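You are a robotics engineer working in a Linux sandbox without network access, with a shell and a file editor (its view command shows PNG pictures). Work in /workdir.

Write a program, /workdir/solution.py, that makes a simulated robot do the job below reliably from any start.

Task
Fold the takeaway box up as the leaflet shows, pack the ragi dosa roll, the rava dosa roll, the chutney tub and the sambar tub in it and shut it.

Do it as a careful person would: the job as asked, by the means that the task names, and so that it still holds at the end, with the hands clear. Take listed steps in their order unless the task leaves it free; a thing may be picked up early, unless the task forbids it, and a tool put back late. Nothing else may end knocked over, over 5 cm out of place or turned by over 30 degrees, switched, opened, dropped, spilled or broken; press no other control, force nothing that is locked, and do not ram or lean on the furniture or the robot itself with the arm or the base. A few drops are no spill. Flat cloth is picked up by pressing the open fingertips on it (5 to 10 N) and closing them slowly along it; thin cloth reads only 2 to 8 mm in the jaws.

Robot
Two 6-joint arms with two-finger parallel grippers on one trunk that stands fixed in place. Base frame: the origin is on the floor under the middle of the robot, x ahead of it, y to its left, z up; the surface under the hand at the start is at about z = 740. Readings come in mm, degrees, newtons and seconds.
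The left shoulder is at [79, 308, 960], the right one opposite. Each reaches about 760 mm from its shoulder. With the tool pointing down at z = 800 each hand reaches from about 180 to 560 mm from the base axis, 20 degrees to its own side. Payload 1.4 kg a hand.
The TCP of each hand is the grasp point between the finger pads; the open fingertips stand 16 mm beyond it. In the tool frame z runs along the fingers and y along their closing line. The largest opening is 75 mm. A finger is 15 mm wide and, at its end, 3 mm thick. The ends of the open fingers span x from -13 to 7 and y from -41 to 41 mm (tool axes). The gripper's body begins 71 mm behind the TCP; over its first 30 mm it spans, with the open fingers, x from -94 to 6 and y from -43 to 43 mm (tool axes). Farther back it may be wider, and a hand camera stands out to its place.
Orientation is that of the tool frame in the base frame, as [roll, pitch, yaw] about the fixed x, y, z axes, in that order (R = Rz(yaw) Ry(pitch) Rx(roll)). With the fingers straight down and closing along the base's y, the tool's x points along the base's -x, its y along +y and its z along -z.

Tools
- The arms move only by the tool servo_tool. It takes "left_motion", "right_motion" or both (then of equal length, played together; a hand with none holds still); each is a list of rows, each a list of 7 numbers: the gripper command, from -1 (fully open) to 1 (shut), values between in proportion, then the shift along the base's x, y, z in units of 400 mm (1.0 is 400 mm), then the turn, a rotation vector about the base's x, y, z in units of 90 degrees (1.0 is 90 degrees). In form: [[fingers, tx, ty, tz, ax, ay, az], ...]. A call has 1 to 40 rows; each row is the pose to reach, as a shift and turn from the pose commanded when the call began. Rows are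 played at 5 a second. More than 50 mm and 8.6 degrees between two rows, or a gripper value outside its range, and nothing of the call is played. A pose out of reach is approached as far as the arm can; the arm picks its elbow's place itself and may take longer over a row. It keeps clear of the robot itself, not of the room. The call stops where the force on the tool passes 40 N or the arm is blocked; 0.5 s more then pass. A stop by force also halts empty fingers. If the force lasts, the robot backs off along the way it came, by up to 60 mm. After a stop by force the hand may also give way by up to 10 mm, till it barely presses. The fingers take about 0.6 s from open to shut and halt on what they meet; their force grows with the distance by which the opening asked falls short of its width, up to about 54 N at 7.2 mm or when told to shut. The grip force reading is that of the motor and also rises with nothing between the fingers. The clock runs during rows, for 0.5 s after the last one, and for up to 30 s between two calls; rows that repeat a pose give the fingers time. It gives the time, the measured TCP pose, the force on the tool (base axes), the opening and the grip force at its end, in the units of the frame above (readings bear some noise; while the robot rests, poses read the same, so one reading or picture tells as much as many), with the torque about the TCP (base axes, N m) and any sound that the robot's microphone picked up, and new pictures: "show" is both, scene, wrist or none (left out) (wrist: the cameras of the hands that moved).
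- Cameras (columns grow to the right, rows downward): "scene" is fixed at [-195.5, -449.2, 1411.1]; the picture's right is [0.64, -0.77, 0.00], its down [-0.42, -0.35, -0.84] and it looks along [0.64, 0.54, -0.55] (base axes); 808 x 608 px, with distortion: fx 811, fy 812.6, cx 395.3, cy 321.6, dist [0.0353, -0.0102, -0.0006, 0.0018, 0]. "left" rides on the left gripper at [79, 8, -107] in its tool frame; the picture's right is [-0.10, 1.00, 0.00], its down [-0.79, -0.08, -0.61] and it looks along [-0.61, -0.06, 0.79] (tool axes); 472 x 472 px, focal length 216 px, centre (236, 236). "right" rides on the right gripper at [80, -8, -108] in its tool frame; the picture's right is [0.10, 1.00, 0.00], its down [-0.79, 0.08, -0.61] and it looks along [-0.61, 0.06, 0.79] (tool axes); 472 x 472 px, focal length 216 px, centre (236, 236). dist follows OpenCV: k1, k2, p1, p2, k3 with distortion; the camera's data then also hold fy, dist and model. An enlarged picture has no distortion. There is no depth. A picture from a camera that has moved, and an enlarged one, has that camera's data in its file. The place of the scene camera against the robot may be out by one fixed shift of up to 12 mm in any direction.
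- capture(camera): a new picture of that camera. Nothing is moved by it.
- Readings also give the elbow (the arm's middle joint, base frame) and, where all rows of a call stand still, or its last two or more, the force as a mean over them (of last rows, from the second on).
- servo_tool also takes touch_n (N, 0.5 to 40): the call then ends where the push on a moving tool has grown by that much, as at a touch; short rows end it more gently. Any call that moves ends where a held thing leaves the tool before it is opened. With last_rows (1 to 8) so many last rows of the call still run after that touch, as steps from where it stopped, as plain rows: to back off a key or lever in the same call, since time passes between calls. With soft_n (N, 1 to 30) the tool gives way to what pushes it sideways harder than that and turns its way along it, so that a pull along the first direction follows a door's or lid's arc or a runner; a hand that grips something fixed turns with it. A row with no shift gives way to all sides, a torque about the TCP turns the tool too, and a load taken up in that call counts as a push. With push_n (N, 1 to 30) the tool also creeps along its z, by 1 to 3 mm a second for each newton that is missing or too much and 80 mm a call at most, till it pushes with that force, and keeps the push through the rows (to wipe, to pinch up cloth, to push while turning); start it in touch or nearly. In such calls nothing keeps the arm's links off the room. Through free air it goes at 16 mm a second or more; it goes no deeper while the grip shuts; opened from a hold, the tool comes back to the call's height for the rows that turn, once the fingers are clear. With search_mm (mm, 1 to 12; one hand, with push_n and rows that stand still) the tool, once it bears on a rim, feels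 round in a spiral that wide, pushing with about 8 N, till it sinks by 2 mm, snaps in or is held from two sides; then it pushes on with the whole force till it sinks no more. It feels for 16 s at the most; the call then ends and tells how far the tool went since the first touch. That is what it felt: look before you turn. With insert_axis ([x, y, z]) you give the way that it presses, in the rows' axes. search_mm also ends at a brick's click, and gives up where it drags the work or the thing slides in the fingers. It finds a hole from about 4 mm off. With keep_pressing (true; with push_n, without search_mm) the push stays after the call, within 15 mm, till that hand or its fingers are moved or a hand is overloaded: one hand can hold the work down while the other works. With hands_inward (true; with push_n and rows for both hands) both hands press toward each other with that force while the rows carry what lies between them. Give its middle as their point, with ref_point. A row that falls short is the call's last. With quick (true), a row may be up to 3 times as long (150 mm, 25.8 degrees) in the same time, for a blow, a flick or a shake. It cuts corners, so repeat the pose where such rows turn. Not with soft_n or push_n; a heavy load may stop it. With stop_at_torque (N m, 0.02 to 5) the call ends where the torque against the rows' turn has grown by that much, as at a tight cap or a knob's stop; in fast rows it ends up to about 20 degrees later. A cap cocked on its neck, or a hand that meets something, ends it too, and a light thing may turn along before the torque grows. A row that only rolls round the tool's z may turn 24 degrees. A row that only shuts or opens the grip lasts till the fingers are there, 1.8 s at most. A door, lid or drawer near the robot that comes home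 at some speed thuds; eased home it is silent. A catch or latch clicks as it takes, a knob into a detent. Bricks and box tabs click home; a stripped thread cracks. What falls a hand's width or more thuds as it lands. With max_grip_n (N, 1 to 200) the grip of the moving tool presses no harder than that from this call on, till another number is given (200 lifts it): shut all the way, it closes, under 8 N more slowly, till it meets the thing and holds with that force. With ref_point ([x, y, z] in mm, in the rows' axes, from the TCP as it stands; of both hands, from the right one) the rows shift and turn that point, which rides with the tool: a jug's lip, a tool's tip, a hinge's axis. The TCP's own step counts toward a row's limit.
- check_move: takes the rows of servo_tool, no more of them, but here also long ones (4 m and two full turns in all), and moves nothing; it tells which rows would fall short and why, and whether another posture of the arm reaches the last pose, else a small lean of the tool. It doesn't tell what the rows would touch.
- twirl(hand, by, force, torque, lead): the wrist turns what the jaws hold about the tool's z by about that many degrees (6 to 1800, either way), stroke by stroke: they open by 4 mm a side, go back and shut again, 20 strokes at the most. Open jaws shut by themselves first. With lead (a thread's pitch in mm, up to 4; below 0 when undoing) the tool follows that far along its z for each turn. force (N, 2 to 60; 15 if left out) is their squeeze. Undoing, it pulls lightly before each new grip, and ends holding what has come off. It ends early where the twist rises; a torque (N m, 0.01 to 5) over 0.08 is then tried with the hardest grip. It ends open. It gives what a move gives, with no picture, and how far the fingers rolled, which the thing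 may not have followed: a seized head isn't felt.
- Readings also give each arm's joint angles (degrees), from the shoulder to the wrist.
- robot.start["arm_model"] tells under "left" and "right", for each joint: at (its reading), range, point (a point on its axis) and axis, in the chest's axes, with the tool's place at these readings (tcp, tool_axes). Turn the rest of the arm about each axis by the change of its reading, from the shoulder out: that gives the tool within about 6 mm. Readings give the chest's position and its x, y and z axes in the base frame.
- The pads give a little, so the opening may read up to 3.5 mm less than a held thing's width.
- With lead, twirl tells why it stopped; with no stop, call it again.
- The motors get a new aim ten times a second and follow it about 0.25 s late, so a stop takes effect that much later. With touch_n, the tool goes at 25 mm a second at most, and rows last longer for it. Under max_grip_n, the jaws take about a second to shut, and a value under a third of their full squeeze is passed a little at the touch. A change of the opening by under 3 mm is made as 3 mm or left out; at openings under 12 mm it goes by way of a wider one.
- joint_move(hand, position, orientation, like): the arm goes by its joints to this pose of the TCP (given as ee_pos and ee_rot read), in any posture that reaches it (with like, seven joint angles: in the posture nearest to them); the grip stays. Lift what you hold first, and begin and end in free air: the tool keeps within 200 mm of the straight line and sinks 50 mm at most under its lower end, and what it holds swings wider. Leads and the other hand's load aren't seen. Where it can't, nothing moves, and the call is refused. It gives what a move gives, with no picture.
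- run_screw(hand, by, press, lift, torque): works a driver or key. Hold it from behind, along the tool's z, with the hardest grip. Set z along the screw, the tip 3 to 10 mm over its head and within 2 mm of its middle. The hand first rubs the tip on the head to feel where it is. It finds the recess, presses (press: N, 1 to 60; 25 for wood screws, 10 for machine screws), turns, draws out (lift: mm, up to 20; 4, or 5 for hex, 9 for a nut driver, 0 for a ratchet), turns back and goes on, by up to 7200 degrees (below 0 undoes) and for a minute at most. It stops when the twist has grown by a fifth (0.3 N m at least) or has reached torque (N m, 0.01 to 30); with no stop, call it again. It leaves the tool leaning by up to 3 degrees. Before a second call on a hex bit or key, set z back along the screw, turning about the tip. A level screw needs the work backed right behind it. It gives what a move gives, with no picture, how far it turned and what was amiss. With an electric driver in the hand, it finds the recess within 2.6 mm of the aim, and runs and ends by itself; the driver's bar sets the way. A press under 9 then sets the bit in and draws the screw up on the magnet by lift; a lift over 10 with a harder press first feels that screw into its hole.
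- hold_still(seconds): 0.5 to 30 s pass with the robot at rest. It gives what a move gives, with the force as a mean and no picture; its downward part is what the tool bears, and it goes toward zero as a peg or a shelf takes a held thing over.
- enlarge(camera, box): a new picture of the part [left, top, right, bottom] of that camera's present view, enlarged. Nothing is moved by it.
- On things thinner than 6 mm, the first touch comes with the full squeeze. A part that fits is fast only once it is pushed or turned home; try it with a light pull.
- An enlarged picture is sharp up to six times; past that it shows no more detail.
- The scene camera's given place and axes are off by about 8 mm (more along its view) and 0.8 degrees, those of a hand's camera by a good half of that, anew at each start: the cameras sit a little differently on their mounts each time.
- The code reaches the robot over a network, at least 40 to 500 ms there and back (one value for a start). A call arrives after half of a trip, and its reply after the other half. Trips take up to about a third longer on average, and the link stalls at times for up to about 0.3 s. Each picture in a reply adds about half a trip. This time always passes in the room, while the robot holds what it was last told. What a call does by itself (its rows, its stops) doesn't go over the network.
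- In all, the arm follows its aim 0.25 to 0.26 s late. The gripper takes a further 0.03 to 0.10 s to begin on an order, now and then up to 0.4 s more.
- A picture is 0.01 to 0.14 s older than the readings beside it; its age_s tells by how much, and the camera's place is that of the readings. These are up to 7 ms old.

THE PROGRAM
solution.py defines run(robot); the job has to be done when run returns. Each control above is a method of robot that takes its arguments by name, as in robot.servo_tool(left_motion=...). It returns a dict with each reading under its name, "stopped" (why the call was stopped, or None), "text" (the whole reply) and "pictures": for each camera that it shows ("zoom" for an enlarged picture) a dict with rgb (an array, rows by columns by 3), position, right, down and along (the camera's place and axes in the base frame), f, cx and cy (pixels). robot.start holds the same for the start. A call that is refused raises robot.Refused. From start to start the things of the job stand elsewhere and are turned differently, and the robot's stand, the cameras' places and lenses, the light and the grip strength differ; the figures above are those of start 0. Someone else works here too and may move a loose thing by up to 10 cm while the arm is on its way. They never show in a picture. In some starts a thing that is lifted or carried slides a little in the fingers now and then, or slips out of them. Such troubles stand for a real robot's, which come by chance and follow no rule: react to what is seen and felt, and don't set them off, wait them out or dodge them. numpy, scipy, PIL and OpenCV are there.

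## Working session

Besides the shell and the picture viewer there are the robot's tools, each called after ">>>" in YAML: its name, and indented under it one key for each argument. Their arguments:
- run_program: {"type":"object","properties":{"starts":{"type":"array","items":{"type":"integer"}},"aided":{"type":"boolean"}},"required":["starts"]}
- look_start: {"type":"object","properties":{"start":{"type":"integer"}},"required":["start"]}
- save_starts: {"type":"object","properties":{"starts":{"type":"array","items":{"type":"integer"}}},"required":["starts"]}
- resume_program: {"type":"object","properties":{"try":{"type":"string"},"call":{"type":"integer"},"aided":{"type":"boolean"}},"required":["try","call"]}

Start 0 reads:
t: 0.0
left_ee_pos: [337.4, 432.3, 951.9]
left_ee_rot: [179.8, 0.0, -179.8]
left_wrist_force: [-0.1, 0.0, 0.3]
left_ft_torque: [-0.02, -0.01, 0.0]
left_width: 74.9
left_finger_force: 0.1
left_joint angles: [-22.3, 16.8, 0.0, 91.7, 71.5, 90.2, -22.1]
left_elbow: [149.2, 336.1, 1213.0]
right_ee_pos: [311.1, -366.5, 949.5]
right_ee_rot: [-179.6, -0.1, -180.0]
right_wrist_force: [0.1, -0.4, 0.8]
right_ft_torque: [-0.02, 0.02, 0.04]
right_width: 74.9
right_finger_force: 0.1
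right_joint angles: [-12.5, 7.0, 0.0, 104.1, 69.0, 90.4, -12.5]
right_elbow: [110.9, -310.9, 1222.1]
chest position: [0.0, -0.0, 960.1]
chest axes: [[1.0, 0.0004, 0.0], [-0.0004, 1.0, 0.0], [0.0, 0.0, 1.0]]
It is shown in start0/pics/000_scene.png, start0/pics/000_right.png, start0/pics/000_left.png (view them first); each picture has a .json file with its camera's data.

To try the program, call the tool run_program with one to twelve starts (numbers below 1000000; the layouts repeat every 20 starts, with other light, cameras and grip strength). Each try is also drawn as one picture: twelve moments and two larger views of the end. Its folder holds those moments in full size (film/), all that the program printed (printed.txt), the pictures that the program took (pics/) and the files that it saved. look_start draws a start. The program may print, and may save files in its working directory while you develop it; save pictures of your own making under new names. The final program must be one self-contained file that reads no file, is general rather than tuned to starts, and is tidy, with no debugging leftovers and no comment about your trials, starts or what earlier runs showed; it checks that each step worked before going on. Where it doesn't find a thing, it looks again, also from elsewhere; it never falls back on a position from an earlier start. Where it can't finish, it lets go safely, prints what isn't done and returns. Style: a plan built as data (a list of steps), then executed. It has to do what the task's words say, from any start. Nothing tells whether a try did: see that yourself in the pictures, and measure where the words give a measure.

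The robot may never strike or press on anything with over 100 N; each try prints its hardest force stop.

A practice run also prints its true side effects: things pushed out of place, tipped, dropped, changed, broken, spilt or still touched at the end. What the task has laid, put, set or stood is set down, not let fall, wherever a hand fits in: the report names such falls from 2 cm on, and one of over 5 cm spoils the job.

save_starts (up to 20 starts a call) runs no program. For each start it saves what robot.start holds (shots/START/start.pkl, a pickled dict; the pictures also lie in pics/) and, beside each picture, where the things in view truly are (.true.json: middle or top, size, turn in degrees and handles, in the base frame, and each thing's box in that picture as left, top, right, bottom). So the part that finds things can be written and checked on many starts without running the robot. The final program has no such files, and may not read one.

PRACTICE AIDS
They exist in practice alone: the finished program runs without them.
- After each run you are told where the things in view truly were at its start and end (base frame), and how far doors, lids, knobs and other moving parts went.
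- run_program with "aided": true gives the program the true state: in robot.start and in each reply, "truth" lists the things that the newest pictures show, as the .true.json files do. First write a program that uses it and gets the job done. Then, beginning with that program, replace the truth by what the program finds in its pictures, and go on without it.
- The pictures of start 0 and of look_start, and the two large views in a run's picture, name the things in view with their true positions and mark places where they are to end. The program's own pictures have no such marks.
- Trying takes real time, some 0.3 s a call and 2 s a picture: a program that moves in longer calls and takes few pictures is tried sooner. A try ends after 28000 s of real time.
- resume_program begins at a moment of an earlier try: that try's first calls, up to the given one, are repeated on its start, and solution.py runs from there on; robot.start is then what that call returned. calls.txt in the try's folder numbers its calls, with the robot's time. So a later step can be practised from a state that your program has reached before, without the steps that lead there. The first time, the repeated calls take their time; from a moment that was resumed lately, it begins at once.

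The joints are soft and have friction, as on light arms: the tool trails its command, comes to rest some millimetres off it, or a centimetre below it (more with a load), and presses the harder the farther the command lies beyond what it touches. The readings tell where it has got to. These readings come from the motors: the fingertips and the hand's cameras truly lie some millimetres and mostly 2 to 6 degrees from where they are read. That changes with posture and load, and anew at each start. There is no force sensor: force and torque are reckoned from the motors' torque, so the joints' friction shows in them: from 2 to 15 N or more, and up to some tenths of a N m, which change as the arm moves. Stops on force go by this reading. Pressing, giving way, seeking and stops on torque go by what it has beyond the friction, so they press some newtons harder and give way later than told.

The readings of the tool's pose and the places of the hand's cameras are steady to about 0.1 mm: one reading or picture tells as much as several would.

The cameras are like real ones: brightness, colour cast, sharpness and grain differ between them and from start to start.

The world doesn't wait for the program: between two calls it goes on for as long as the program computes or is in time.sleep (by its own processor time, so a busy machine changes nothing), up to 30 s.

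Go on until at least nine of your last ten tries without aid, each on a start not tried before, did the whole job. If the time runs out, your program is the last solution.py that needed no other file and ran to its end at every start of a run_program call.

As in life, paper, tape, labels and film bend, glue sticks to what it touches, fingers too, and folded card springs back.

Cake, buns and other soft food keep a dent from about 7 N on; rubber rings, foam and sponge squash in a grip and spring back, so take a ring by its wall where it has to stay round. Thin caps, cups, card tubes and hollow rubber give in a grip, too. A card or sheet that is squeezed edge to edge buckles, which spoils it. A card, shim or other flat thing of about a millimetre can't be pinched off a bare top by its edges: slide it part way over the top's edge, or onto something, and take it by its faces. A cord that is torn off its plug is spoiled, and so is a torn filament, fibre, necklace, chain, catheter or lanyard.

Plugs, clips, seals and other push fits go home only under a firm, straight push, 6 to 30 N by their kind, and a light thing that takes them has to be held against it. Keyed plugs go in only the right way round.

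```bash
cd /workdir; ls -laR . | head -50; cat start0/pics/*.json; nproc; free -g; python3 -V; pip list 2>/dev/null
```

```text
.:
total 16
drwxr-xr-x  4 agent agent 4096 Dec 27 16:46 .
drwxr-xr-x 22 root  root  4096 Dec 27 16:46 ..
drwxr-xr-x  2 agent agent 4096 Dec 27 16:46 pics
drwxr-xr-x  3 agent agent 4096 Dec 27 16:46 start0

./pics:
total 8
drwxr-xr-x 2 agent agent 4096 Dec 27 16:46 .
drwxr-xr-x 4 agent agent 4096 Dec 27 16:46 ..

./start0:
total 12
drwxr-xr-x 3 agent agent 4096 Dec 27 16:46 .
drwxr-xr-x 4 agent agent 4096 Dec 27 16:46 ..
drwxr-xr-x 2 agent agent 4096 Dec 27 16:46 pics

./start0/pics:
total 1216
drwxr-xr-x 2 agent agent   4096 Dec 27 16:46 .
drwxr-xr-x 3 agent agent   4096 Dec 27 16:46 ..
-rw-r--r-- 1 agent agent    196 Jan  1  1970 000_left.json
-rw-r--r-- 1 agent agent 272096 Jan  1  1970 000_left.png
-rw-r--r-- 1 agent agent    198 Jan  1  1970 000_right.json
-rw-r--r-- 1 agent agent 292099 Jan  1  1970 000_right.png
-rw-r--r-- 1 agent agent    275 Jan  1  1970 000_scene.json
-rw-r--r-- 1 agent agent 653670 Jan  1  1970 000_scene.png
{"position": [259.0, 438.2, 1058.9], "right": [0.0954, 0.9955, 0.0037], "down": [0.7873, -0.0777, 0.6117], "along": [0.6092, -0.0554, -0.791], "f": 215.7, "cx": 236.0, "cy": 236.0, "age_s": 0.022}{"position": [231.1, -373.2, 1057.7], "right": [-0.0957, 0.9953, -0.0057], "down": [0.7888, 0.0793, 0.6095], "along": [0.6071, 0.0538, -0.7928], "f": 215.7, "cx": 236.0, "cy": 236.0, "age_s": 0.031}{"position": [-195.5, -449.2, 1411.1], "right": [0.6404, -0.7681, 0.0], "down": [-0.4216, -0.3515, -0.8359], "along": [0.642, 0.5353, -0.5489], "f": 811.0, "cx": 395.3, "cy": 321.6, "fy": 812.6, "dist": [0.0353, -0.0102, -0.0006, 0.0018, 0], "model": "radial", "age_s": 0.11}2
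               total        used        free      shared  buff/cache   available
Mem:               3           0           3           0           0           3
Swap:              0           0           0
Python 3.13.15
```

View /workdir/start0/pics/000_scene.png

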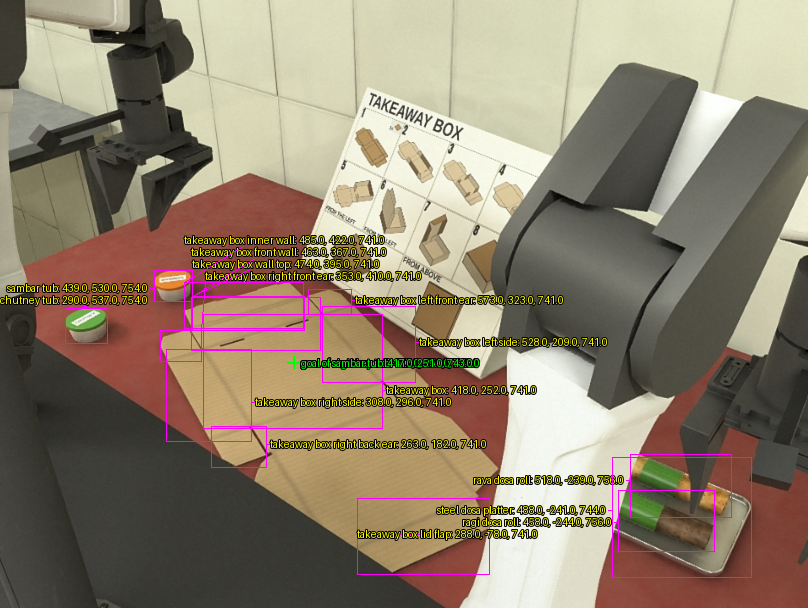

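View /workdir/start0/pics/000_right.png

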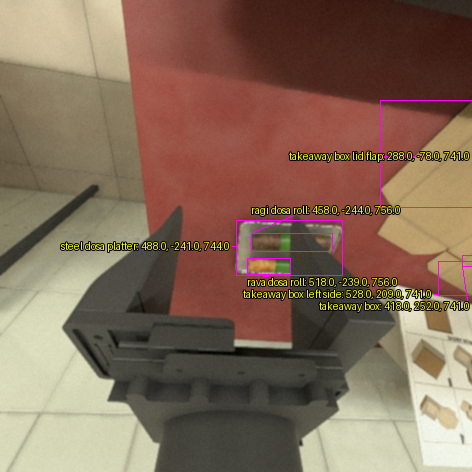

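View /workdir/start0/pics/000_left.png

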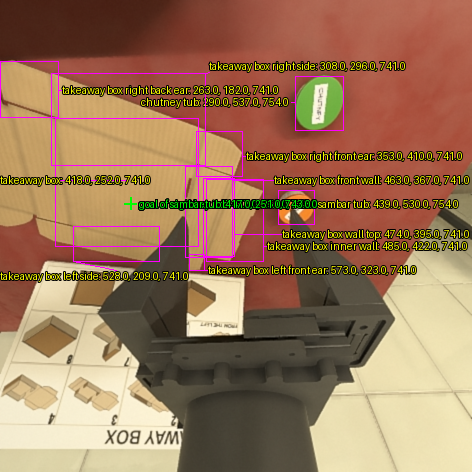

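>>> save_starts:
  starts: [0,1,2,3,4,5,6,7,8,9,10,11,12,13,14,15,16,17,18,19]

```text
shots/0: start.pkl, pics/000_scene.true.json, pics/000_right.true.json, pics/000_left.true.json
shots/1: start.pkl, pics/000_scene.true.json, pics/000_right.true.json, pics/000_left.true.json
shots/2: start.pkl, pics/000_scene.true.json, pics/000_right.true.json, pics/000_left.true.json
shots/3: start.pkl, pics/000_scene.true.json, pics/000_right.true.json, pics/000_left.true.json
shots/4: start.pkl, pics/000_scene.true.json, pics/000_right.true.json, pics/000_left.true.json
shots/5: start.pkl, pics/000_scene.true.json, pics/000_right.true.json, pics/000_left.true.json
shots/6: start.pkl, pics/000_scene.true.json, pics/000_right.true.json, pics/000_left.true.json
shots/7: start.pkl, pics/000_scene.true.json, pics/000_right.true.json, pics/000_left.true.json
shots/8: start.pkl, pics/000_scene.true.json, pics/000_right.true.json, pics/000_left.true.json
shots/9: start.pkl, pics/000_scene.true.json, pics/000_right.true.json, pics/000_left.true.json
shots/10: start.pkl, pics/000_scene.true.json, pics/000_right.true.json, pics/000_left.true.json
shots/11: start.pkl, pics/000_scene.true.json, pics/000_right.true.json, pics/000_left.true.json
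shots/12: start.pkl, pics/000_scene.true.json, pics/000_right.true.json, pics/000_left.true.json
shots/13: start.pkl, pics/000_scene.true.json, pics/000_right.true.json, pics/000_left.true.json
shots/14: start.pkl, pics/000_scene.true.json, pics/000_right.true.json, pics/000_left.true.json
shots/15: start.pkl, pics/000_scene.true.json, pics/000_right.true.json, pics/000_left.true.json
shots/16: start.pkl, pics/000_scene.true.json, pics/000_right.true.json, pics/000_left.true.json
shots/17: start.pkl, pics/000_scene.true.json, pics/000_right.true.json, pics/000_left.true.json
shots/18: start.pkl, pics/000_scene.true.json, pics/000_right.true.json, pics/000_left.true.json
shots/19: start.pkl, pics/000_scene.true.json, pics/000_right.true.json, pics/000_left.true.json
```

```bash
cd /workdir; ls -R shots/0; cat shots/0/pics/000_scene.true.json; echo; cat shots/0/pics/000_left.true.json; python3 -c "
import pickle
s=pickle.load(open('shots/0/start.pkl','rb'))
for k,v in s.items():
    if k!='pictures': print(k,':',v)
for k,v in s['pictures'].items(): print(k,{a:(b if a!='rgb' else b.shape) for a,b in v.items()})
"; python3 -c "import cv2,scipy,numpy;print(cv2.__version__,scipy.__version__,numpy.__version__)"; python3 -c "import matplotlib"; python3 -c "import mujoco"
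```

```text
shots/0:
pics
start.pkl

shots/0/pics:
000_left.json
000_left.png
000_left.true.json
000_right.json
000_right.png
000_right.true.json
000_scene.json
000_scene.png
000_scene.true.json
{"time_s": 0.0, "things": [{"name": "takeaway box", "centre": [418.0, 252.0, 741.0], "size": [183.0, 193.0, 3.0], "yaw": 159.0, "tilt": 0, "foot_top_z": [740.0, 743.0], "box": [203, 314, 382, 428]}, {"name": "ragi dosa roll", "centre": [458.0, -244.0, 756.0], "size": [32.0, 140.0, 25.0], "yaw": 6.0, "tilt": 0, "foot_top_z": [744.0, 769.0], "box": [618, 490, 714, 551]}, {"name": "takeaway box inside", "top": [417.0, 251.0, 743.0], "size": [156.0, 156.0], "yaw": 159.0}, {"name": "rava dosa roll", "centre": [518.0, -239.0, 756.0], "size": [32.0, 140.0, 25.0], "yaw": 3.0, "tilt": 0, "foot_top_z": [744.0, 769.0], "box": [630, 454, 731, 517]}, {"name": "chutney tub", "centre": [290.0, 537.0, 754.0], "size": [56.0, 56.0, 28.0], "yaw": 5.0, "tilt": 0, "foot_top_z": [740.0, 768.0], "box": [65, 308, 107, 343]}, {"name": "sambar tub", "centre": [439.0, 530.0, 754.0], "size": [56.0, 56.0, 28.0], "yaw": 143.0, "tilt": 0, "foot_top_z": [740.0, 768.0], "box": [154, 270, 192, 301]}, {"name": "takeaway box right front ear", "centre": [353.0, 410.0, 741.0], "handles": [[365.0, 429.0, 741.0]], "moves": "turns", "axis": [0.93, -0.37, 0.0], "pivot": [342.0, 383.0, 741.0], "now": -0.0, "shut_open": [90.0, 0.0], "box": [160, 330, 201, 361]}, {"name": "takeaway box right side", "centre": [308.0, 296.0, 741.0], "moves": "turns", "axis": [0.37, 0.93, 0.0], "pivot": [333.0, 286.0, 741.0], "now": 0.0, "shut_open": [90.0, 0.0], "box": [166, 349, 251, 441]}, {"name": "takeaway box wall top", "centre": [474.0, 395.0, 741.0], "moves": "turns", "axis": [0.93, -0.37, 0.0], "pivot": [473.0, 392.0, 741.0], "now":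 -0.0, "shut_open": [90.0, 0.0], "box": [192, 296, 304, 330]}, {"name": "takeaway box front wall", "centre": [463.0, 367.0, 741.0], "moves": "turns", "axis": [0.93, -0.37, 0.0], "pivot": [453.0, 342.0, 741.0], "now": -0.0, "shut_open": [90.0, 0.0], "box": [191, 297, 320, 350]}, {"name": "takeaway box inner wall", "centre": [485.0, 422.0, 741.0], "handles": [[491.0, 439.0, 741.0]], "moves": "turns", "axis": [0.93, -0.37, 0.0], "pivot": [475.0, 398.0, 741.0], "now": -0.0, "shut_open": [90.0, 0.0], "box": [184, 282, 303, 328]}, {"name": "steel dosa platter", "centre": [488.0, -241.0, 744.0], "size": [125.0, 185.0, 8.0], "yaw": 4.0, "tilt": 0, "foot_top_z": [740.0, 748.0], "box": [612, 457, 751, 577]}, {"name": "takeaway box left front ear", "centre": [573.0, 323.0, 741.0], "handles": [[571.0, 348.0, 741.0]], "moves": "turns", "axis": [0.93, -0.37, 0.0], "pivot": [563.0, 296.0, 741.0], "now": -0.0, "shut_open": [90.0, 0.0], "box": [308, 289, 351, 314]}, {"name": "takeaway box right back ear", "centre": [263.0, 182.0, 741.0], "handles": [[259.0, 159.0, 741.0]], "moves": "turns", "axis": [-0.93, 0.37, 0.0], "pivot": [273.0, 209.0, 741.0], "now": 0.0, "shut_open": [90.0, 0.0], "box": [211, 426, 266, 467]}, {"name": "takeaway box lid flap", "centre": [288.0, -78.0, 741.0], "handles": [[283.0, -92.0, 741.0]], "moves": "turns", "axis": [-0.93, 0.37, 0.0], "pivot": [296.0, -57.0, 741.0], "now": 0.0, "shut_open": [90.0, 0.0], "box": [357, 498, 489, 574]}, {"name": "takeaway box left side", "centre": [528.0, 209.0, 741.0], "moves": "turns", "axis": [-0.37, -0.93, 0.0], "pivot": [503.0, 219.0, 741.0], "now": 0.0, "shut_open": [90.0, 0.0], "box": [322, 306, 415, 382]}]}
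{"time_s": 0.0, "things": [{"name": "takeaway box", "centre": [418.0, 252.0, 741.0], "size": [183.0, 193.0, 3.0], "yaw": 159.0, "tilt": 0, "foot_top_z": [740.0, 743.0], "box": [55, 118, 198, 246]}, {"name": "ragi dosa roll", "centre": [458.0, -244.0, 756.0], "size": [32.0, 140.0, 25.0], "yaw": 6.0, "tilt": 0, "foot_top_z": [744.0, 769.0]}, {"name": "takeaway box inside", "top": [417.0, 251.0, 743.0], "size": [156.0, 156.0], "yaw": 159.0}, {"name": "rava dosa roll", "centre": [518.0, -239.0, 756.0], "size": [32.0, 140.0, 25.0], "yaw": 3.0, "tilt": 0, "foot_top_z": [744.0, 769.0]}, {"name": "chutney tub", "centre": [290.0, 537.0, 754.0], "size": [56.0, 56.0, 28.0], "yaw": 5.0, "tilt": 0, "foot_top_z": [740.0, 768.0], "box": [295, 76, 343, 130]}, {"name": "sambar tub", "centre": [439.0, 530.0, 754.0], "size": [56.0, 56.0, 28.0], "yaw": 143.0, "tilt": 0, "foot_top_z": [740.0, 768.0], "box": [278, 190, 314, 224]}, {"name": "takeaway box right front ear", "centre": [353.0, 410.0, 741.0], "handles": [[365.0, 429.0, 741.0]], "moves": "turns", "axis": [0.93, -0.37, 0.0], "pivot": [342.0, 383.0, 741.0], "now": -0.0, "shut_open": [90.0, 0.0], "box": [196, 131, 242, 176]}, {"name": "takeaway box right side", "centre": [308.0, 296.0, 741.0], "moves": "turns", "axis": [0.37, 0.93, 0.0], "pivot": [333.0, 286.0, 741.0], "now": 0.0, "shut_open": [90.0, 0.0], "box": [51, 73, 205, 165]}, {"name": "takeaway box wall top", "centre": [474.0, 395.0, 741.0], "moves": "turns", "axis": [0.93, -0.37, 0.0], "pivot": [473.0, 392.0, 741.0], "now": -0.0, "shut_open": [90.0, 0.0], "box": [203, 178, 234, 256]}, {"name": "takeaway box front wall", "centre": [463.0, 367.0, 741.0], "moves": "turns", "axis": [0.93, -0.37, 0.0], "pivot": [453.0, 342.0, 741.0], "now": -0.0, "shut_open": [90.0, 0.0], "box": [185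, 166, 232, 257]}, {"name": "takeaway box inner wall", "centre": [485.0, 422.0, 741.0], "handles": [[491.0, 439.0, 741.0]], "moves": "turns", "axis": [0.93, -0.37, 0.0], "pivot": [475.0, 398.0, 741.0], "now": -0.0, "shut_open": [90.0, 0.0], "box": [206, 179, 263, 261]}, {"name": "steel dosa platter", "centre": [488.0, -241.0, 744.0], "size": [125.0, 185.0, 8.0], "yaw": 4.0, "tilt": 0, "foot_top_z": [740.0, 748.0]}, {"name": "takeaway box left front ear", "centre": [573.0, 323.0, 741.0], "handles": [[571.0, 348.0, 741.0]], "moves": "turns", "axis": [0.93, -0.37, 0.0], "pivot": [563.0, 296.0, 741.0], "now": -0.0, "shut_open": [90.0, 0.0], "box": [189, 254, 204, 270]}, {"name": "takeaway box right back ear", "centre": [263.0, 182.0, 741.0], "handles": [[259.0, 159.0, 741.0]], "moves": "turns", "axis": [-0.93, 0.37, 0.0], "pivot": [273.0, 209.0, 741.0], "now": 0.0, "shut_open": [90.0, 0.0], "box": [0, 61, 58, 117]}, {"name": "takeaway box lid flap", "centre": [288.0, -78.0, 741.0], "handles": [[283.0, -92.0, 741.0]], "moves": "turns", "axis": [-0.93, 0.37, 0.0], "pivot": [296.0, -57.0, 741.0], "now": 0.0, "shut_open": [90.0, 0.0]}, {"name": "takeaway box left side", "centre": [528.0, 209.0, 741.0], "moves": "turns", "axis": [-0.37, -0.93, 0.0], "pivot": [503.0, 219.0, 741.0], "now": 0.0, "shut_open": [90.0, 0.0], "box": [73, 226, 159, 261]}]}stopped : None
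text : t: 0.0
left_ee_pos: [337.4, 432.3, 951.9]
left_ee_rot: [179.8, 0.0, -179.8]
left_wrist_force: [-0.1, 0.0, 0.3]
left_ft_torque: [-0.02, -0.01, 0.0]
left_width: 74.9
left_finger_force: 0.1
left_joint angles: [-22.3, 16.8, 0.0, 91.7, 71.5, 90.2, -22.1]
left_elbow: [149.2, 336.1, 1213.0]
right_ee_pos: [311.1, -366.5, 949.5]
right_ee_rot: [-179.6, -0.1, -180.0]
right_wrist_force: [0.1, -0.4, 0.8]
right_ft_torque: [-0.02, 0.02, 0.04]
right_width: 74.9
right_finger_force: 0.1
right_joint angles: [-12.5, 7.0, 0.0, 104.1, 69.0, 90.4, -12.5]
right_elbow: [110.9, -310.9, 1222.1]
chest position: [0.0, -0.0, 960.1]
chest axes: [[1.0, 0.0004, 0.0], [-0.0004, 1.0, 0.0], [0.0, 0.0, 1.0]]
t : 0.0
left_ee_pos : [337.4, 432.3, 951.9]
left_ee_rot : [179.8, 0.0, -179.8]
left_wrist_force : [-0.1, 0.0, 0.3]
left_ft_torque : [-0.02, -0.01, 0.0]
left_width : 74.9
left_finger_force : 0.1
left_joint angles : [-22.3, 16.8, 0.0, 91.7, 71.5, 90.2, -22.1]
left_elbow : [149.2, 336.1, 1213.0]
right_ee_pos : [311.1, -366.5, 949.5]
right_ee_rot : [-179.6, -0.1, -180.0]
right_wrist_force : [0.1, -0.4, 0.8]
right_ft_torque : [-0.02, 0.02, 0.04]
right_width : 74.9
right_finger_force : 0.1
right_joint angles : [-12.5, 7.0, 0.0, 104.1, 69.0, 90.4, -12.5]
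right_elbow : [110.9, -310.9, 1222.1]
chest position : [0.0, -0.0, 960.1]
chest axes : [[1.0, 0.0004, 0.0], [-0.0004, 1.0, 0.0], [0.0, 0.0, 1.0]]
arm_model : {'left': {'at': [-22.27, 16.76, 0.0, 91.7, 71.47, 90.17, -22.09], 'range': [[-148.0, 173.0], [-88.0, 118.0], [0.0, 0.0], [2.0, 175.0], [-88.0, 88.0], [2.0, 178.0], [-118.0, 118.0]], 'point': [[60.0, 300.0, -40.9], [78.5, 307.6, 0.0], [78.5, 307.6, 0.0], [149.0, 336.4, 252.8], [381.6, 431.7, 232.1], [418.2, 446.7, 158.2], [381.7, 431.9, 122.8]], 'axis': [[0.0, 0.0, -1.0], [-0.379, 0.9254, 0.0], [0.0, 0.0, 0.0], [-0.379, 0.9254, 0.0], [-0.379, 0.9254, 0.0], [0.9254, 0.379, 0.0013], [0.0, -0.0032, 1.0]], 'slides': [False, False, False, False, False, False, False], 'tcp': [337.7, 432.1, -8.2], 'tool_axes': [[-1.0, -0.0031, 0.0], [-0.0031, 1.0, 0.0032], [0.0, 0.0032, -1.0]]}, 'right': {'at': [-12.5, 7.03, 0.0, 104.07, 68.96, 90.39, -12.46], 'range': [[-148.0, 173.0], [-88.0, 118.0], [0.0, 0.0], [2.0, 175.0], [-88.0, 88.0], [2.0, 178.0], [-118.0, 118.0]], 'point': [[60.0, -300.0, -40.9], [79.5, -304.3, 0.0], [79.5, -304.3, 0.0], [111.1, -311.3, 262.0], [355.3, -365.5, 229.8], [393.8, -374.0, 155.8], [355.2, -365.7, 120.5]], 'axis': [[0.0, 0.0, 1.0], [0.2165, 0.9763, 0.0], [0.0, 0.0, 0.0], [0.2165, 0.9763, 0.0], [0.2165, 0.9763, 0.0], [-0.9763, 0.2165, 0.001], [-0.0025, -0.0065, -1.0]], 'slides': [False, False, False, False, False, False, False], 'tcp': [310.8, -366.5, -10.4], 'tool_axes': [[-1.0, 0.0007, 0.0025], [0.0007, 1.0, -0.0065], [-0.0025, -0.0065, -1.0]]}}
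scene {'position': array([-195.5, -449.2, 1411.1]), 'right': array([ 0.6404, -0.7681,  0.    ]), 'down': array([-0.4216, -0.3515, -0.8359]), 'along': array([ 0.642 ,  0.5353, -0.5489]), 'f': 811.0, 'cx': 395.3, 'cy': 321.6, 'fy': 812.6, 'dist': array([ 0.0353, -0.0102, -0.0006,  0.0018,  0.    ]), 'model': 'radial', 'age_s': 0.11, 'rgb': (608, 808, 3)}
right {'position': array([ 231.1, -373.2, 1057.7]), 'right': array([-0.0957,  0.9953, -0.0057]), 'down': array([0.7888, 0.0793, 0.6095]), 'along': array([ 0.6071,  0.0538, -0.7928]), 'f': 215.7, 'cx': 236.0, 'cy': 236.0, 'age_s': 0.031, 'rgb': (472, 472, 3)}
left {'position': array([ 259. ,  438.2, 1058.9]), 'right': array([0.0954, 0.9955, 0.0037]), 'down': array([ 0.7873, -0.0777,  0.6117]), 'along': array([ 0.6092, -0.0554, -0.791 ]), 'f': 215.7, 'cx': 236.0, 'cy': 236.0, 'age_s': 0.022, 'rgb': (472, 472, 3)}
4.12.0 1.16.1 2.3.5Traceback (most recent call last):
  File "<string>", line 1, in <module>
    import matplotlib
ModuleNotFoundError: No module named 'matplotlib'
```

```bash
cd /workdir; mkdir -p tmp; python3 -c "
import pickle,numpy as np,json
from PIL import Image
for g in range(2):
  ims=[]
  for i in range(g*10,g*10+10):
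    s=pickle.load(open(f'shots/{i}/start.pkl','rb'))
    ims.append(np.array(Image.fromarray(s['pictures']['scene']['rgb']).resize((606,456))))
  ims+= [ims[0]*0]*2
  Image.fromarray(np.vstack([np.hstack(ims[r*3:r*3+3]) for r in range(4)])).save(f'tmp/all{g}.png')
for i in range(20):
    s=pickle.load(open(f'shots/{i}/start.pkl','rb'))
    T={}
    for c in ['scene','left','right']:
        for t in json.load(open(f'shots/{i}/pics/000_{c}.true.json'))['things']: T[t['name']]=t
    print(i,s['left_ee_pos'],s['right_ee_pos'],s['chest position'],s['pictures']['scene']['position'])
    for n in ['takeaway box','ragi dosa roll','rava dosa roll','chutney tub','sambar tub','steel dosa platter']:
        if n in T: print('    ',n,T[n]['centre'],T[n]['size'],T[n]['yaw'])
    print('    ',[n for n in T if not n.startswith('takeaway') and 'dosa' not in n and 'tub' not in n])
"
```

```text
0 [337.4, 432.3, 951.9] [311.1, -366.5, 949.5] [0.0, -0.0, 960.1] [-195.5 -449.2 1411.1]
     takeaway box [418.0, 252.0, 741.0] [183.0, 193.0, 3.0] 159.0
     ragi dosa roll [458.0, -244.0, 756.0] [32.0, 140.0, 25.0] 6.0
     rava dosa roll [518.0, -239.0, 756.0] [32.0, 140.0, 25.0] 3.0
     chutney tub [290.0, 537.0, 754.0] [56.0, 56.0, 28.0] 5.0
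     sambar tub [439.0, 530.0, 754.0] [56.0, 56.0, 28.0] 143.0
     steel dosa platter [488.0, -241.0, 744.0] [125.0, 185.0, 8.0] 4.0
     []
1 [266.3, 62.2, 973.4] [314.4, -239.0, 1004.7] [0.1, 0.0, 960.0] [ 378.9  776.2 1471.2]
     takeaway box [394.0, -75.0, 741.0] [183.0, 193.0, 3.0] 168.0
     ragi dosa roll [465.0, -486.0, 756.0] [32.0, 140.0, 25.0] -59.0
     rava dosa roll [494.0, -539.0, 756.0] [32.0, 140.0, 25.0] -62.0
     chutney tub [604.0, 433.0, 754.0] [56.0, 56.0, 28.0] -16.0
     sambar tub [348.0, 245.0, 754.0] [56.0, 56.0, 28.0] -173.0
     []
2 [324.2, 77.8, 951.8] [313.4, -285.3, 951.5] [-0.0, -0.0, 959.9] [ -41.4 -221.9 2158.7]
     takeaway box [365.0, -91.0, 741.0] [183.0, 193.0, 3.0] 154.0
     ragi dosa roll [380.0, -554.0, 756.0] [32.0, 140.0, 25.0] 34.0
     rava dosa roll [431.0, -522.0, 756.0] [32.0, 140.0, 25.0] 31.0
     chutney tub [482.0, 344.0, 754.0] [56.0, 56.0, 28.0] -144.0
     sambar tub [394.0, 253.0, 754.0] [56.0, 56.0, 28.0] -94.0
     []
3 [313.9, 240.7, 1009.0] [366.6, -464.1, 950.4] [0.1, 0.1, 959.9] [  11.4 -808.4 1252.6]
     takeaway box [340.0, 75.0, 741.0] [183.0, 193.0, 3.0] 151.0
     ragi dosa roll [341.0, -335.0, 756.0] [32.0, 140.0, 25.0] -50.0
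     rava dosa roll [378.0, -382.0, 756.0] [32.0, 140.0, 25.0] -53.0
     chutney tub [217.0, 432.0, 754.0] [56.0, 56.0, 28.0] -82.0
     sambar tub [522.0, 582.0, 754.0] [56.0, 56.0, 28.0] 162.0
     steel dosa platter [360.0, -358.0, 744.0] [125.0, 185.0, 8.0] -52.0
     []
4 [300.3, 146.8, 1001.3] [300.5, -145.3, 1009.5] [0.1, -0.0, 960.1] [  26.3  711.2 1430.5]
     takeaway box [378.0, 45.0, 741.0] [183.0, 193.0, 3.0] 178.0
     ragi dosa roll [562.0, -424.0, 756.0] [32.0, 140.0, 25.0] -138.0
     rava dosa roll [516.0, -462.0, 756.0] [32.0, 140.0, 25.0] -141.0
     chutney tub [393.0, 341.0, 754.0] [56.0, 56.0, 28.0] -67.0
     sambar tub [485.0, 417.0, 754.0] [56.0, 56.0, 28.0] 84.0
     []
5 [276.5, 438.3, 1013.1] [330.1, -217.1, 998.1] [-0.1, 0.1, 960.1] [  75.1  511.1 1656.9]
     takeaway box [407.0, 28.0, 741.0] [183.0, 193.0, 3.0] 161.0
     ragi dosa roll [550.0, -489.0, 756.0] [32.0, 140.0, 25.0] -71.0
     rava dosa roll [568.0, -547.0, 756.0] [32.0, 140.0, 25.0] -74.0
     chutney tub [325.0, 354.0, 754.0] [56.0, 56.0, 28.0] 168.0
     sambar tub [636.0, 238.0, 754.0] [56.0, 56.0, 28.0] 30.0
     []
6 [309.7, 243.7, 951.5] [301.9, -388.6, 980.8] [0.0, 0.1, 959.9] [-167.4  714.1 1518.7]
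     takeaway box [321.0, 159.0, 741.0] [183.0, 193.0, 3.0] 171.0
     ragi dosa roll [362.0, -323.0, 756.0] [32.0, 140.0, 25.0] 116.0
     rava dosa roll [337.0, -268.0, 756.0] [32.0, 140.0, 25.0] 113.0
     chutney tub [481.0, 442.0, 754.0] [56.0, 56.0, 28.0] -121.0
     sambar tub [399.0, 592.0, 754.0] [56.0, 56.0, 28.0] -62.0
     steel dosa platter [350.0, -296.0, 744.0] [125.0, 185.0, 8.0] 114.0
     []
7 [305.4, 251.3, 951.6] [295.5, -408.1, 974.6] [-0.2, 0.2, 960.0] [-636.3 -731.8 2057.6]
     takeaway box [327.0, 103.0, 741.0] [183.0, 193.0, 3.0] 169.0
     ragi dosa roll [580.0, -230.0, 756.0] [32.0, 140.0, 25.0] -153.0
     rava dosa roll [526.0, -256.0, 756.0] [32.0, 140.0, 25.0] -156.0
     chutney tub [352.0, 462.0, 754.0] [56.0, 56.0, 28.0] 136.0
     sambar tub [599.0, 492.0, 754.0] [56.0, 56.0, 28.0] 129.0
     []
8 [305.3, 551.2, 952.5] [345.4, -496.1, 953.3] [0.0, -0.0, 960.1] [ -19.2  480.5 1689.4]
     takeaway box [393.0, 65.0, 741.0] [183.0, 193.0, 3.0] 16.0
     ragi dosa roll [433.0, -387.0, 756.0] [32.0, 140.0, 25.0] 12.0
     rava dosa roll [492.0, -377.0, 756.0] [32.0, 140.0, 25.0] 9.0
     chutney tub [346.0, 513.0, 754.0] [56.0, 56.0, 28.0] -39.0
     sambar tub [551.0, 339.0, 754.0] [56.0, 56.0, 28.0] -77.0
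     steel dosa platter [463.0, -382.0, 744.0] [125.0, 185.0, 8.0] 10.0
     []
9 [285.5, 272.9, 989.5] [380.0, -440.3, 946.3] [0.0, -0.0, 959.9] [ 220.5  860.7 1440.9]
     takeaway box [339.0, 168.0, 741.0] [183.0, 193.0, 3.0] -162.0
     ragi dosa roll [402.0, -346.0, 756.0] [32.0, 140.0, 25.0] 172.0
     rava dosa roll [343.0, -336.0, 756.0] [32.0, 140.0, 25.0] 169.0
     chutney tub [482.0, 536.0, 754.0] [56.0, 56.0, 28.0] -151.0
     sambar tub [568.0, 475.0, 754.0] [56.0, 56.0, 28.0] -89.0
     steel dosa platter [372.0, -341.0, 744.0] [125.0, 185.0, 8.0] 170.0
     []
10 [374.5, 215.5, 951.7] [365.0, -467.9, 950.7] [-0.1, 0.0, 960.0] [  -1.8 -406.1 1614.1]
     takeaway box [546.0, 139.0, 741.0] [183.0, 193.0, 3.0] 147.0
     ragi dosa roll [604.0, -279.0, 756.0] [32.0, 140.0, 25.0] -106.0
     rava dosa roll [586.0, -336.0, 756.0] [32.0, 140.0, 25.0] -109.0
     chutney tub [436.0, 447.0, 754.0] [56.0, 56.0, 28.0] -157.0
     sambar tub [661.0, 528.0, 754.0] [56.0, 56.0, 28.0] -24.0
     steel dosa platter [595.0, -307.0, 744.0] [125.0, 185.0, 8.0] -108.0
     []
11 [267.5, 59.3, 983.3] [369.3, -258.3, 951.5] [0.1, -0.0, 959.9] [-136.7   21.  2149.9]
     takeaway box [310.0, 31.0, 741.0] [183.0, 193.0, 3.0] 177.0
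     ragi dosa roll [320.0, -549.0, 756.0] [32.0, 140.0, 25.0] 64.0
     rava dosa roll [349.0, -496.0, 756.0] [32.0, 140.0, 25.0] 61.0
     chutney tub [353.0, 330.0, 754.0] [56.0, 56.0, 28.0] -159.0
     sambar tub [579.0, 346.0, 754.0] [56.0, 56.0, 28.0] 154.0
     []
12 [333.8, 360.5, 951.9] [273.0, -26.0, 951.4] [-0.1, 0.1, 960.0] [-365.2 1047.6 2204.1]
     takeaway box [393.0, 252.0, 741.0] [183.0, 193.0, 3.0] 178.0
     ragi dosa roll [677.0, -238.0, 756.0] [32.0, 140.0, 25.0] -45.0
     rava dosa roll [718.0, -282.0, 756.0] [32.0, 140.0, 25.0] -48.0
     chutney tub [636.0, 567.0, 754.0] [56.0, 56.0, 28.0] 77.0
     sambar tub [352.0, 560.0, 754.0] [56.0, 56.0, 28.0] -38.0
     []
13 [307.6, 131.0, 951.5] [250.4, -474.7, 1011.4] [-0.1, 0.3, 960.0] [ 486.9  729.4 1401.7]
     takeaway box [446.0, 59.0, 741.0] [183.0, 193.0, 3.0] 149.0
     ragi dosa roll [572.0, -518.0, 756.0] [32.0, 140.0, 25.0] -151.0
     rava dosa roll [518.0, -545.0, 756.0] [32.0, 140.0, 25.0] -154.0
     chutney tub [396.0, 349.0, 754.0] [56.0, 56.0, 28.0] 160.0
     sambar tub [618.0, 324.0, 754.0] [56.0, 56.0, 28.0] -48.0
     []
14 [357.7, 167.9, 952.0] [349.7, -495.8, 952.5] [0.1, -0.1, 960.0] [-237.4 -842.  2311.5]
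     takeaway box [349.0, 89.0, 741.0] [183.0, 193.0, 3.0] -172.0
     ragi dosa roll [450.0, -392.0, 756.0] [32.0, 140.0, 25.0] -126.0
     rava dosa roll [413.0, -440.0, 756.0] [32.0, 140.0, 25.0] -129.0
     chutney tub [236.0, 367.0, 754.0] [56.0, 56.0, 28.0] -177.0
     sambar tub [341.0, 463.0, 754.0] [56.0, 56.0, 28.0] -121.0
     steel dosa platter [431.0, -416.0, 744.0] [125.0, 185.0, 8.0] -128.0
     []
15 [317.4, 103.3, 951.9] [263.0, -460.9, 980.4] [-0.0, 0.1, 959.9] [ -69.7 -759.1 1998.6]
     takeaway box [303.0, 106.0, 741.0] [183.0, 193.0, 3.0] -169.0
     ragi dosa roll [453.0, -520.0, 756.0] [32.0, 140.0, 25.0] 41.0
     rava dosa roll [500.0, -482.0, 756.0] [32.0, 140.0, 25.0] 38.0
     chutney tub [419.0, 357.0, 754.0] [56.0, 56.0, 28.0] 10.0
     sambar tub [637.0, 362.0, 754.0] [56.0, 56.0, 28.0] -13.0
     []
16 [358.1, 291.5, 951.6] [269.4, -38.2, 952.0] [-0.0, -0.0, 959.9] [ -69.5 -931.7 1622.1]
     takeaway box [391.0, 134.0, 741.0] [183.0, 193.0, 3.0] 169.0
     ragi dosa roll [312.0, -281.0, 756.0] [32.0, 140.0, 25.0] -106.0
     rava dosa roll [293.0, -338.0, 756.0] [32.0, 140.0, 25.0] -109.0
     chutney tub [237.0, 361.0, 754.0] [56.0, 56.0, 28.0] 75.0
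     sambar tub [566.0, 422.0, 754.0] [56.0, 56.0, 28.0] -52.0
     []
17 [293.2, 407.7, 990.4] [264.2, -582.7, 952.4] [0.0, -0.0, 960.0] [ 163.1  -93.6 1841.6]
     takeaway box [338.0, -127.0, 741.0] [183.0, 193.0, 3.0] 20.0
     ragi dosa roll [330.0, -481.0, 756.0] [32.0, 140.0, 25.0] -19.0
     rava dosa roll [386.0, -502.0, 756.0] [32.0, 140.0, 25.0] -22.0
     chutney tub [357.0, 353.0, 754.0] [56.0, 56.0, 28.0] 21.0
     sambar tub [540.0, 306.0, 754.0] [56.0, 56.0, 28.0] 11.0
     steel dosa platter [358.0, -492.0, 744.0] [125.0, 185.0, 8.0] -21.0
     []
18 [285.7, 567.4, 950.5] [315.9, -105.9, 952.2] [0.0, 0.0, 959.8] [  62.2  -77.7 1832.9]
     takeaway box [391.0, 151.0, 741.0] [183.0, 193.0, 3.0] 148.0
     ragi dosa roll [404.0, -401.0, 756.0] [32.0, 140.0, 25.0] -173.0
     rava dosa roll [345.0, -407.0, 756.0] [32.0, 140.0, 25.0] -176.0
     chutney tub [389.0, 494.0, 754.0] [56.0, 56.0, 28.0] 30.0
     sambar tub [557.0, 357.0, 754.0] [56.0, 56.0, 28.0] -9.0
     steel dosa platter [374.0, -404.0, 744.0] [125.0, 185.0, 8.0] -175.0
     []
19 [352.0, 270.8, 977.1] [266.8, -59.1, 999.5] [-0.0, 0.0, 960.0] [  76.2 -873.3 1861.3]
     takeaway box [349.0, 138.0, 741.0] [183.0, 193.0, 3.0] 173.0
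     ragi dosa roll [309.0, -444.0, 756.0] [32.0, 140.0, 25.0] 100.0
     rava dosa roll [301.0, -384.0, 756.0] [32.0, 140.0, 25.0] 97.0
     chutney tub [538.0, 378.0, 754.0] [56.0, 56.0, 28.0] 66.0
     sambar tub [231.0, 498.0, 754.0] [56.0, 56.0, 28.0] -67.0
     []
```

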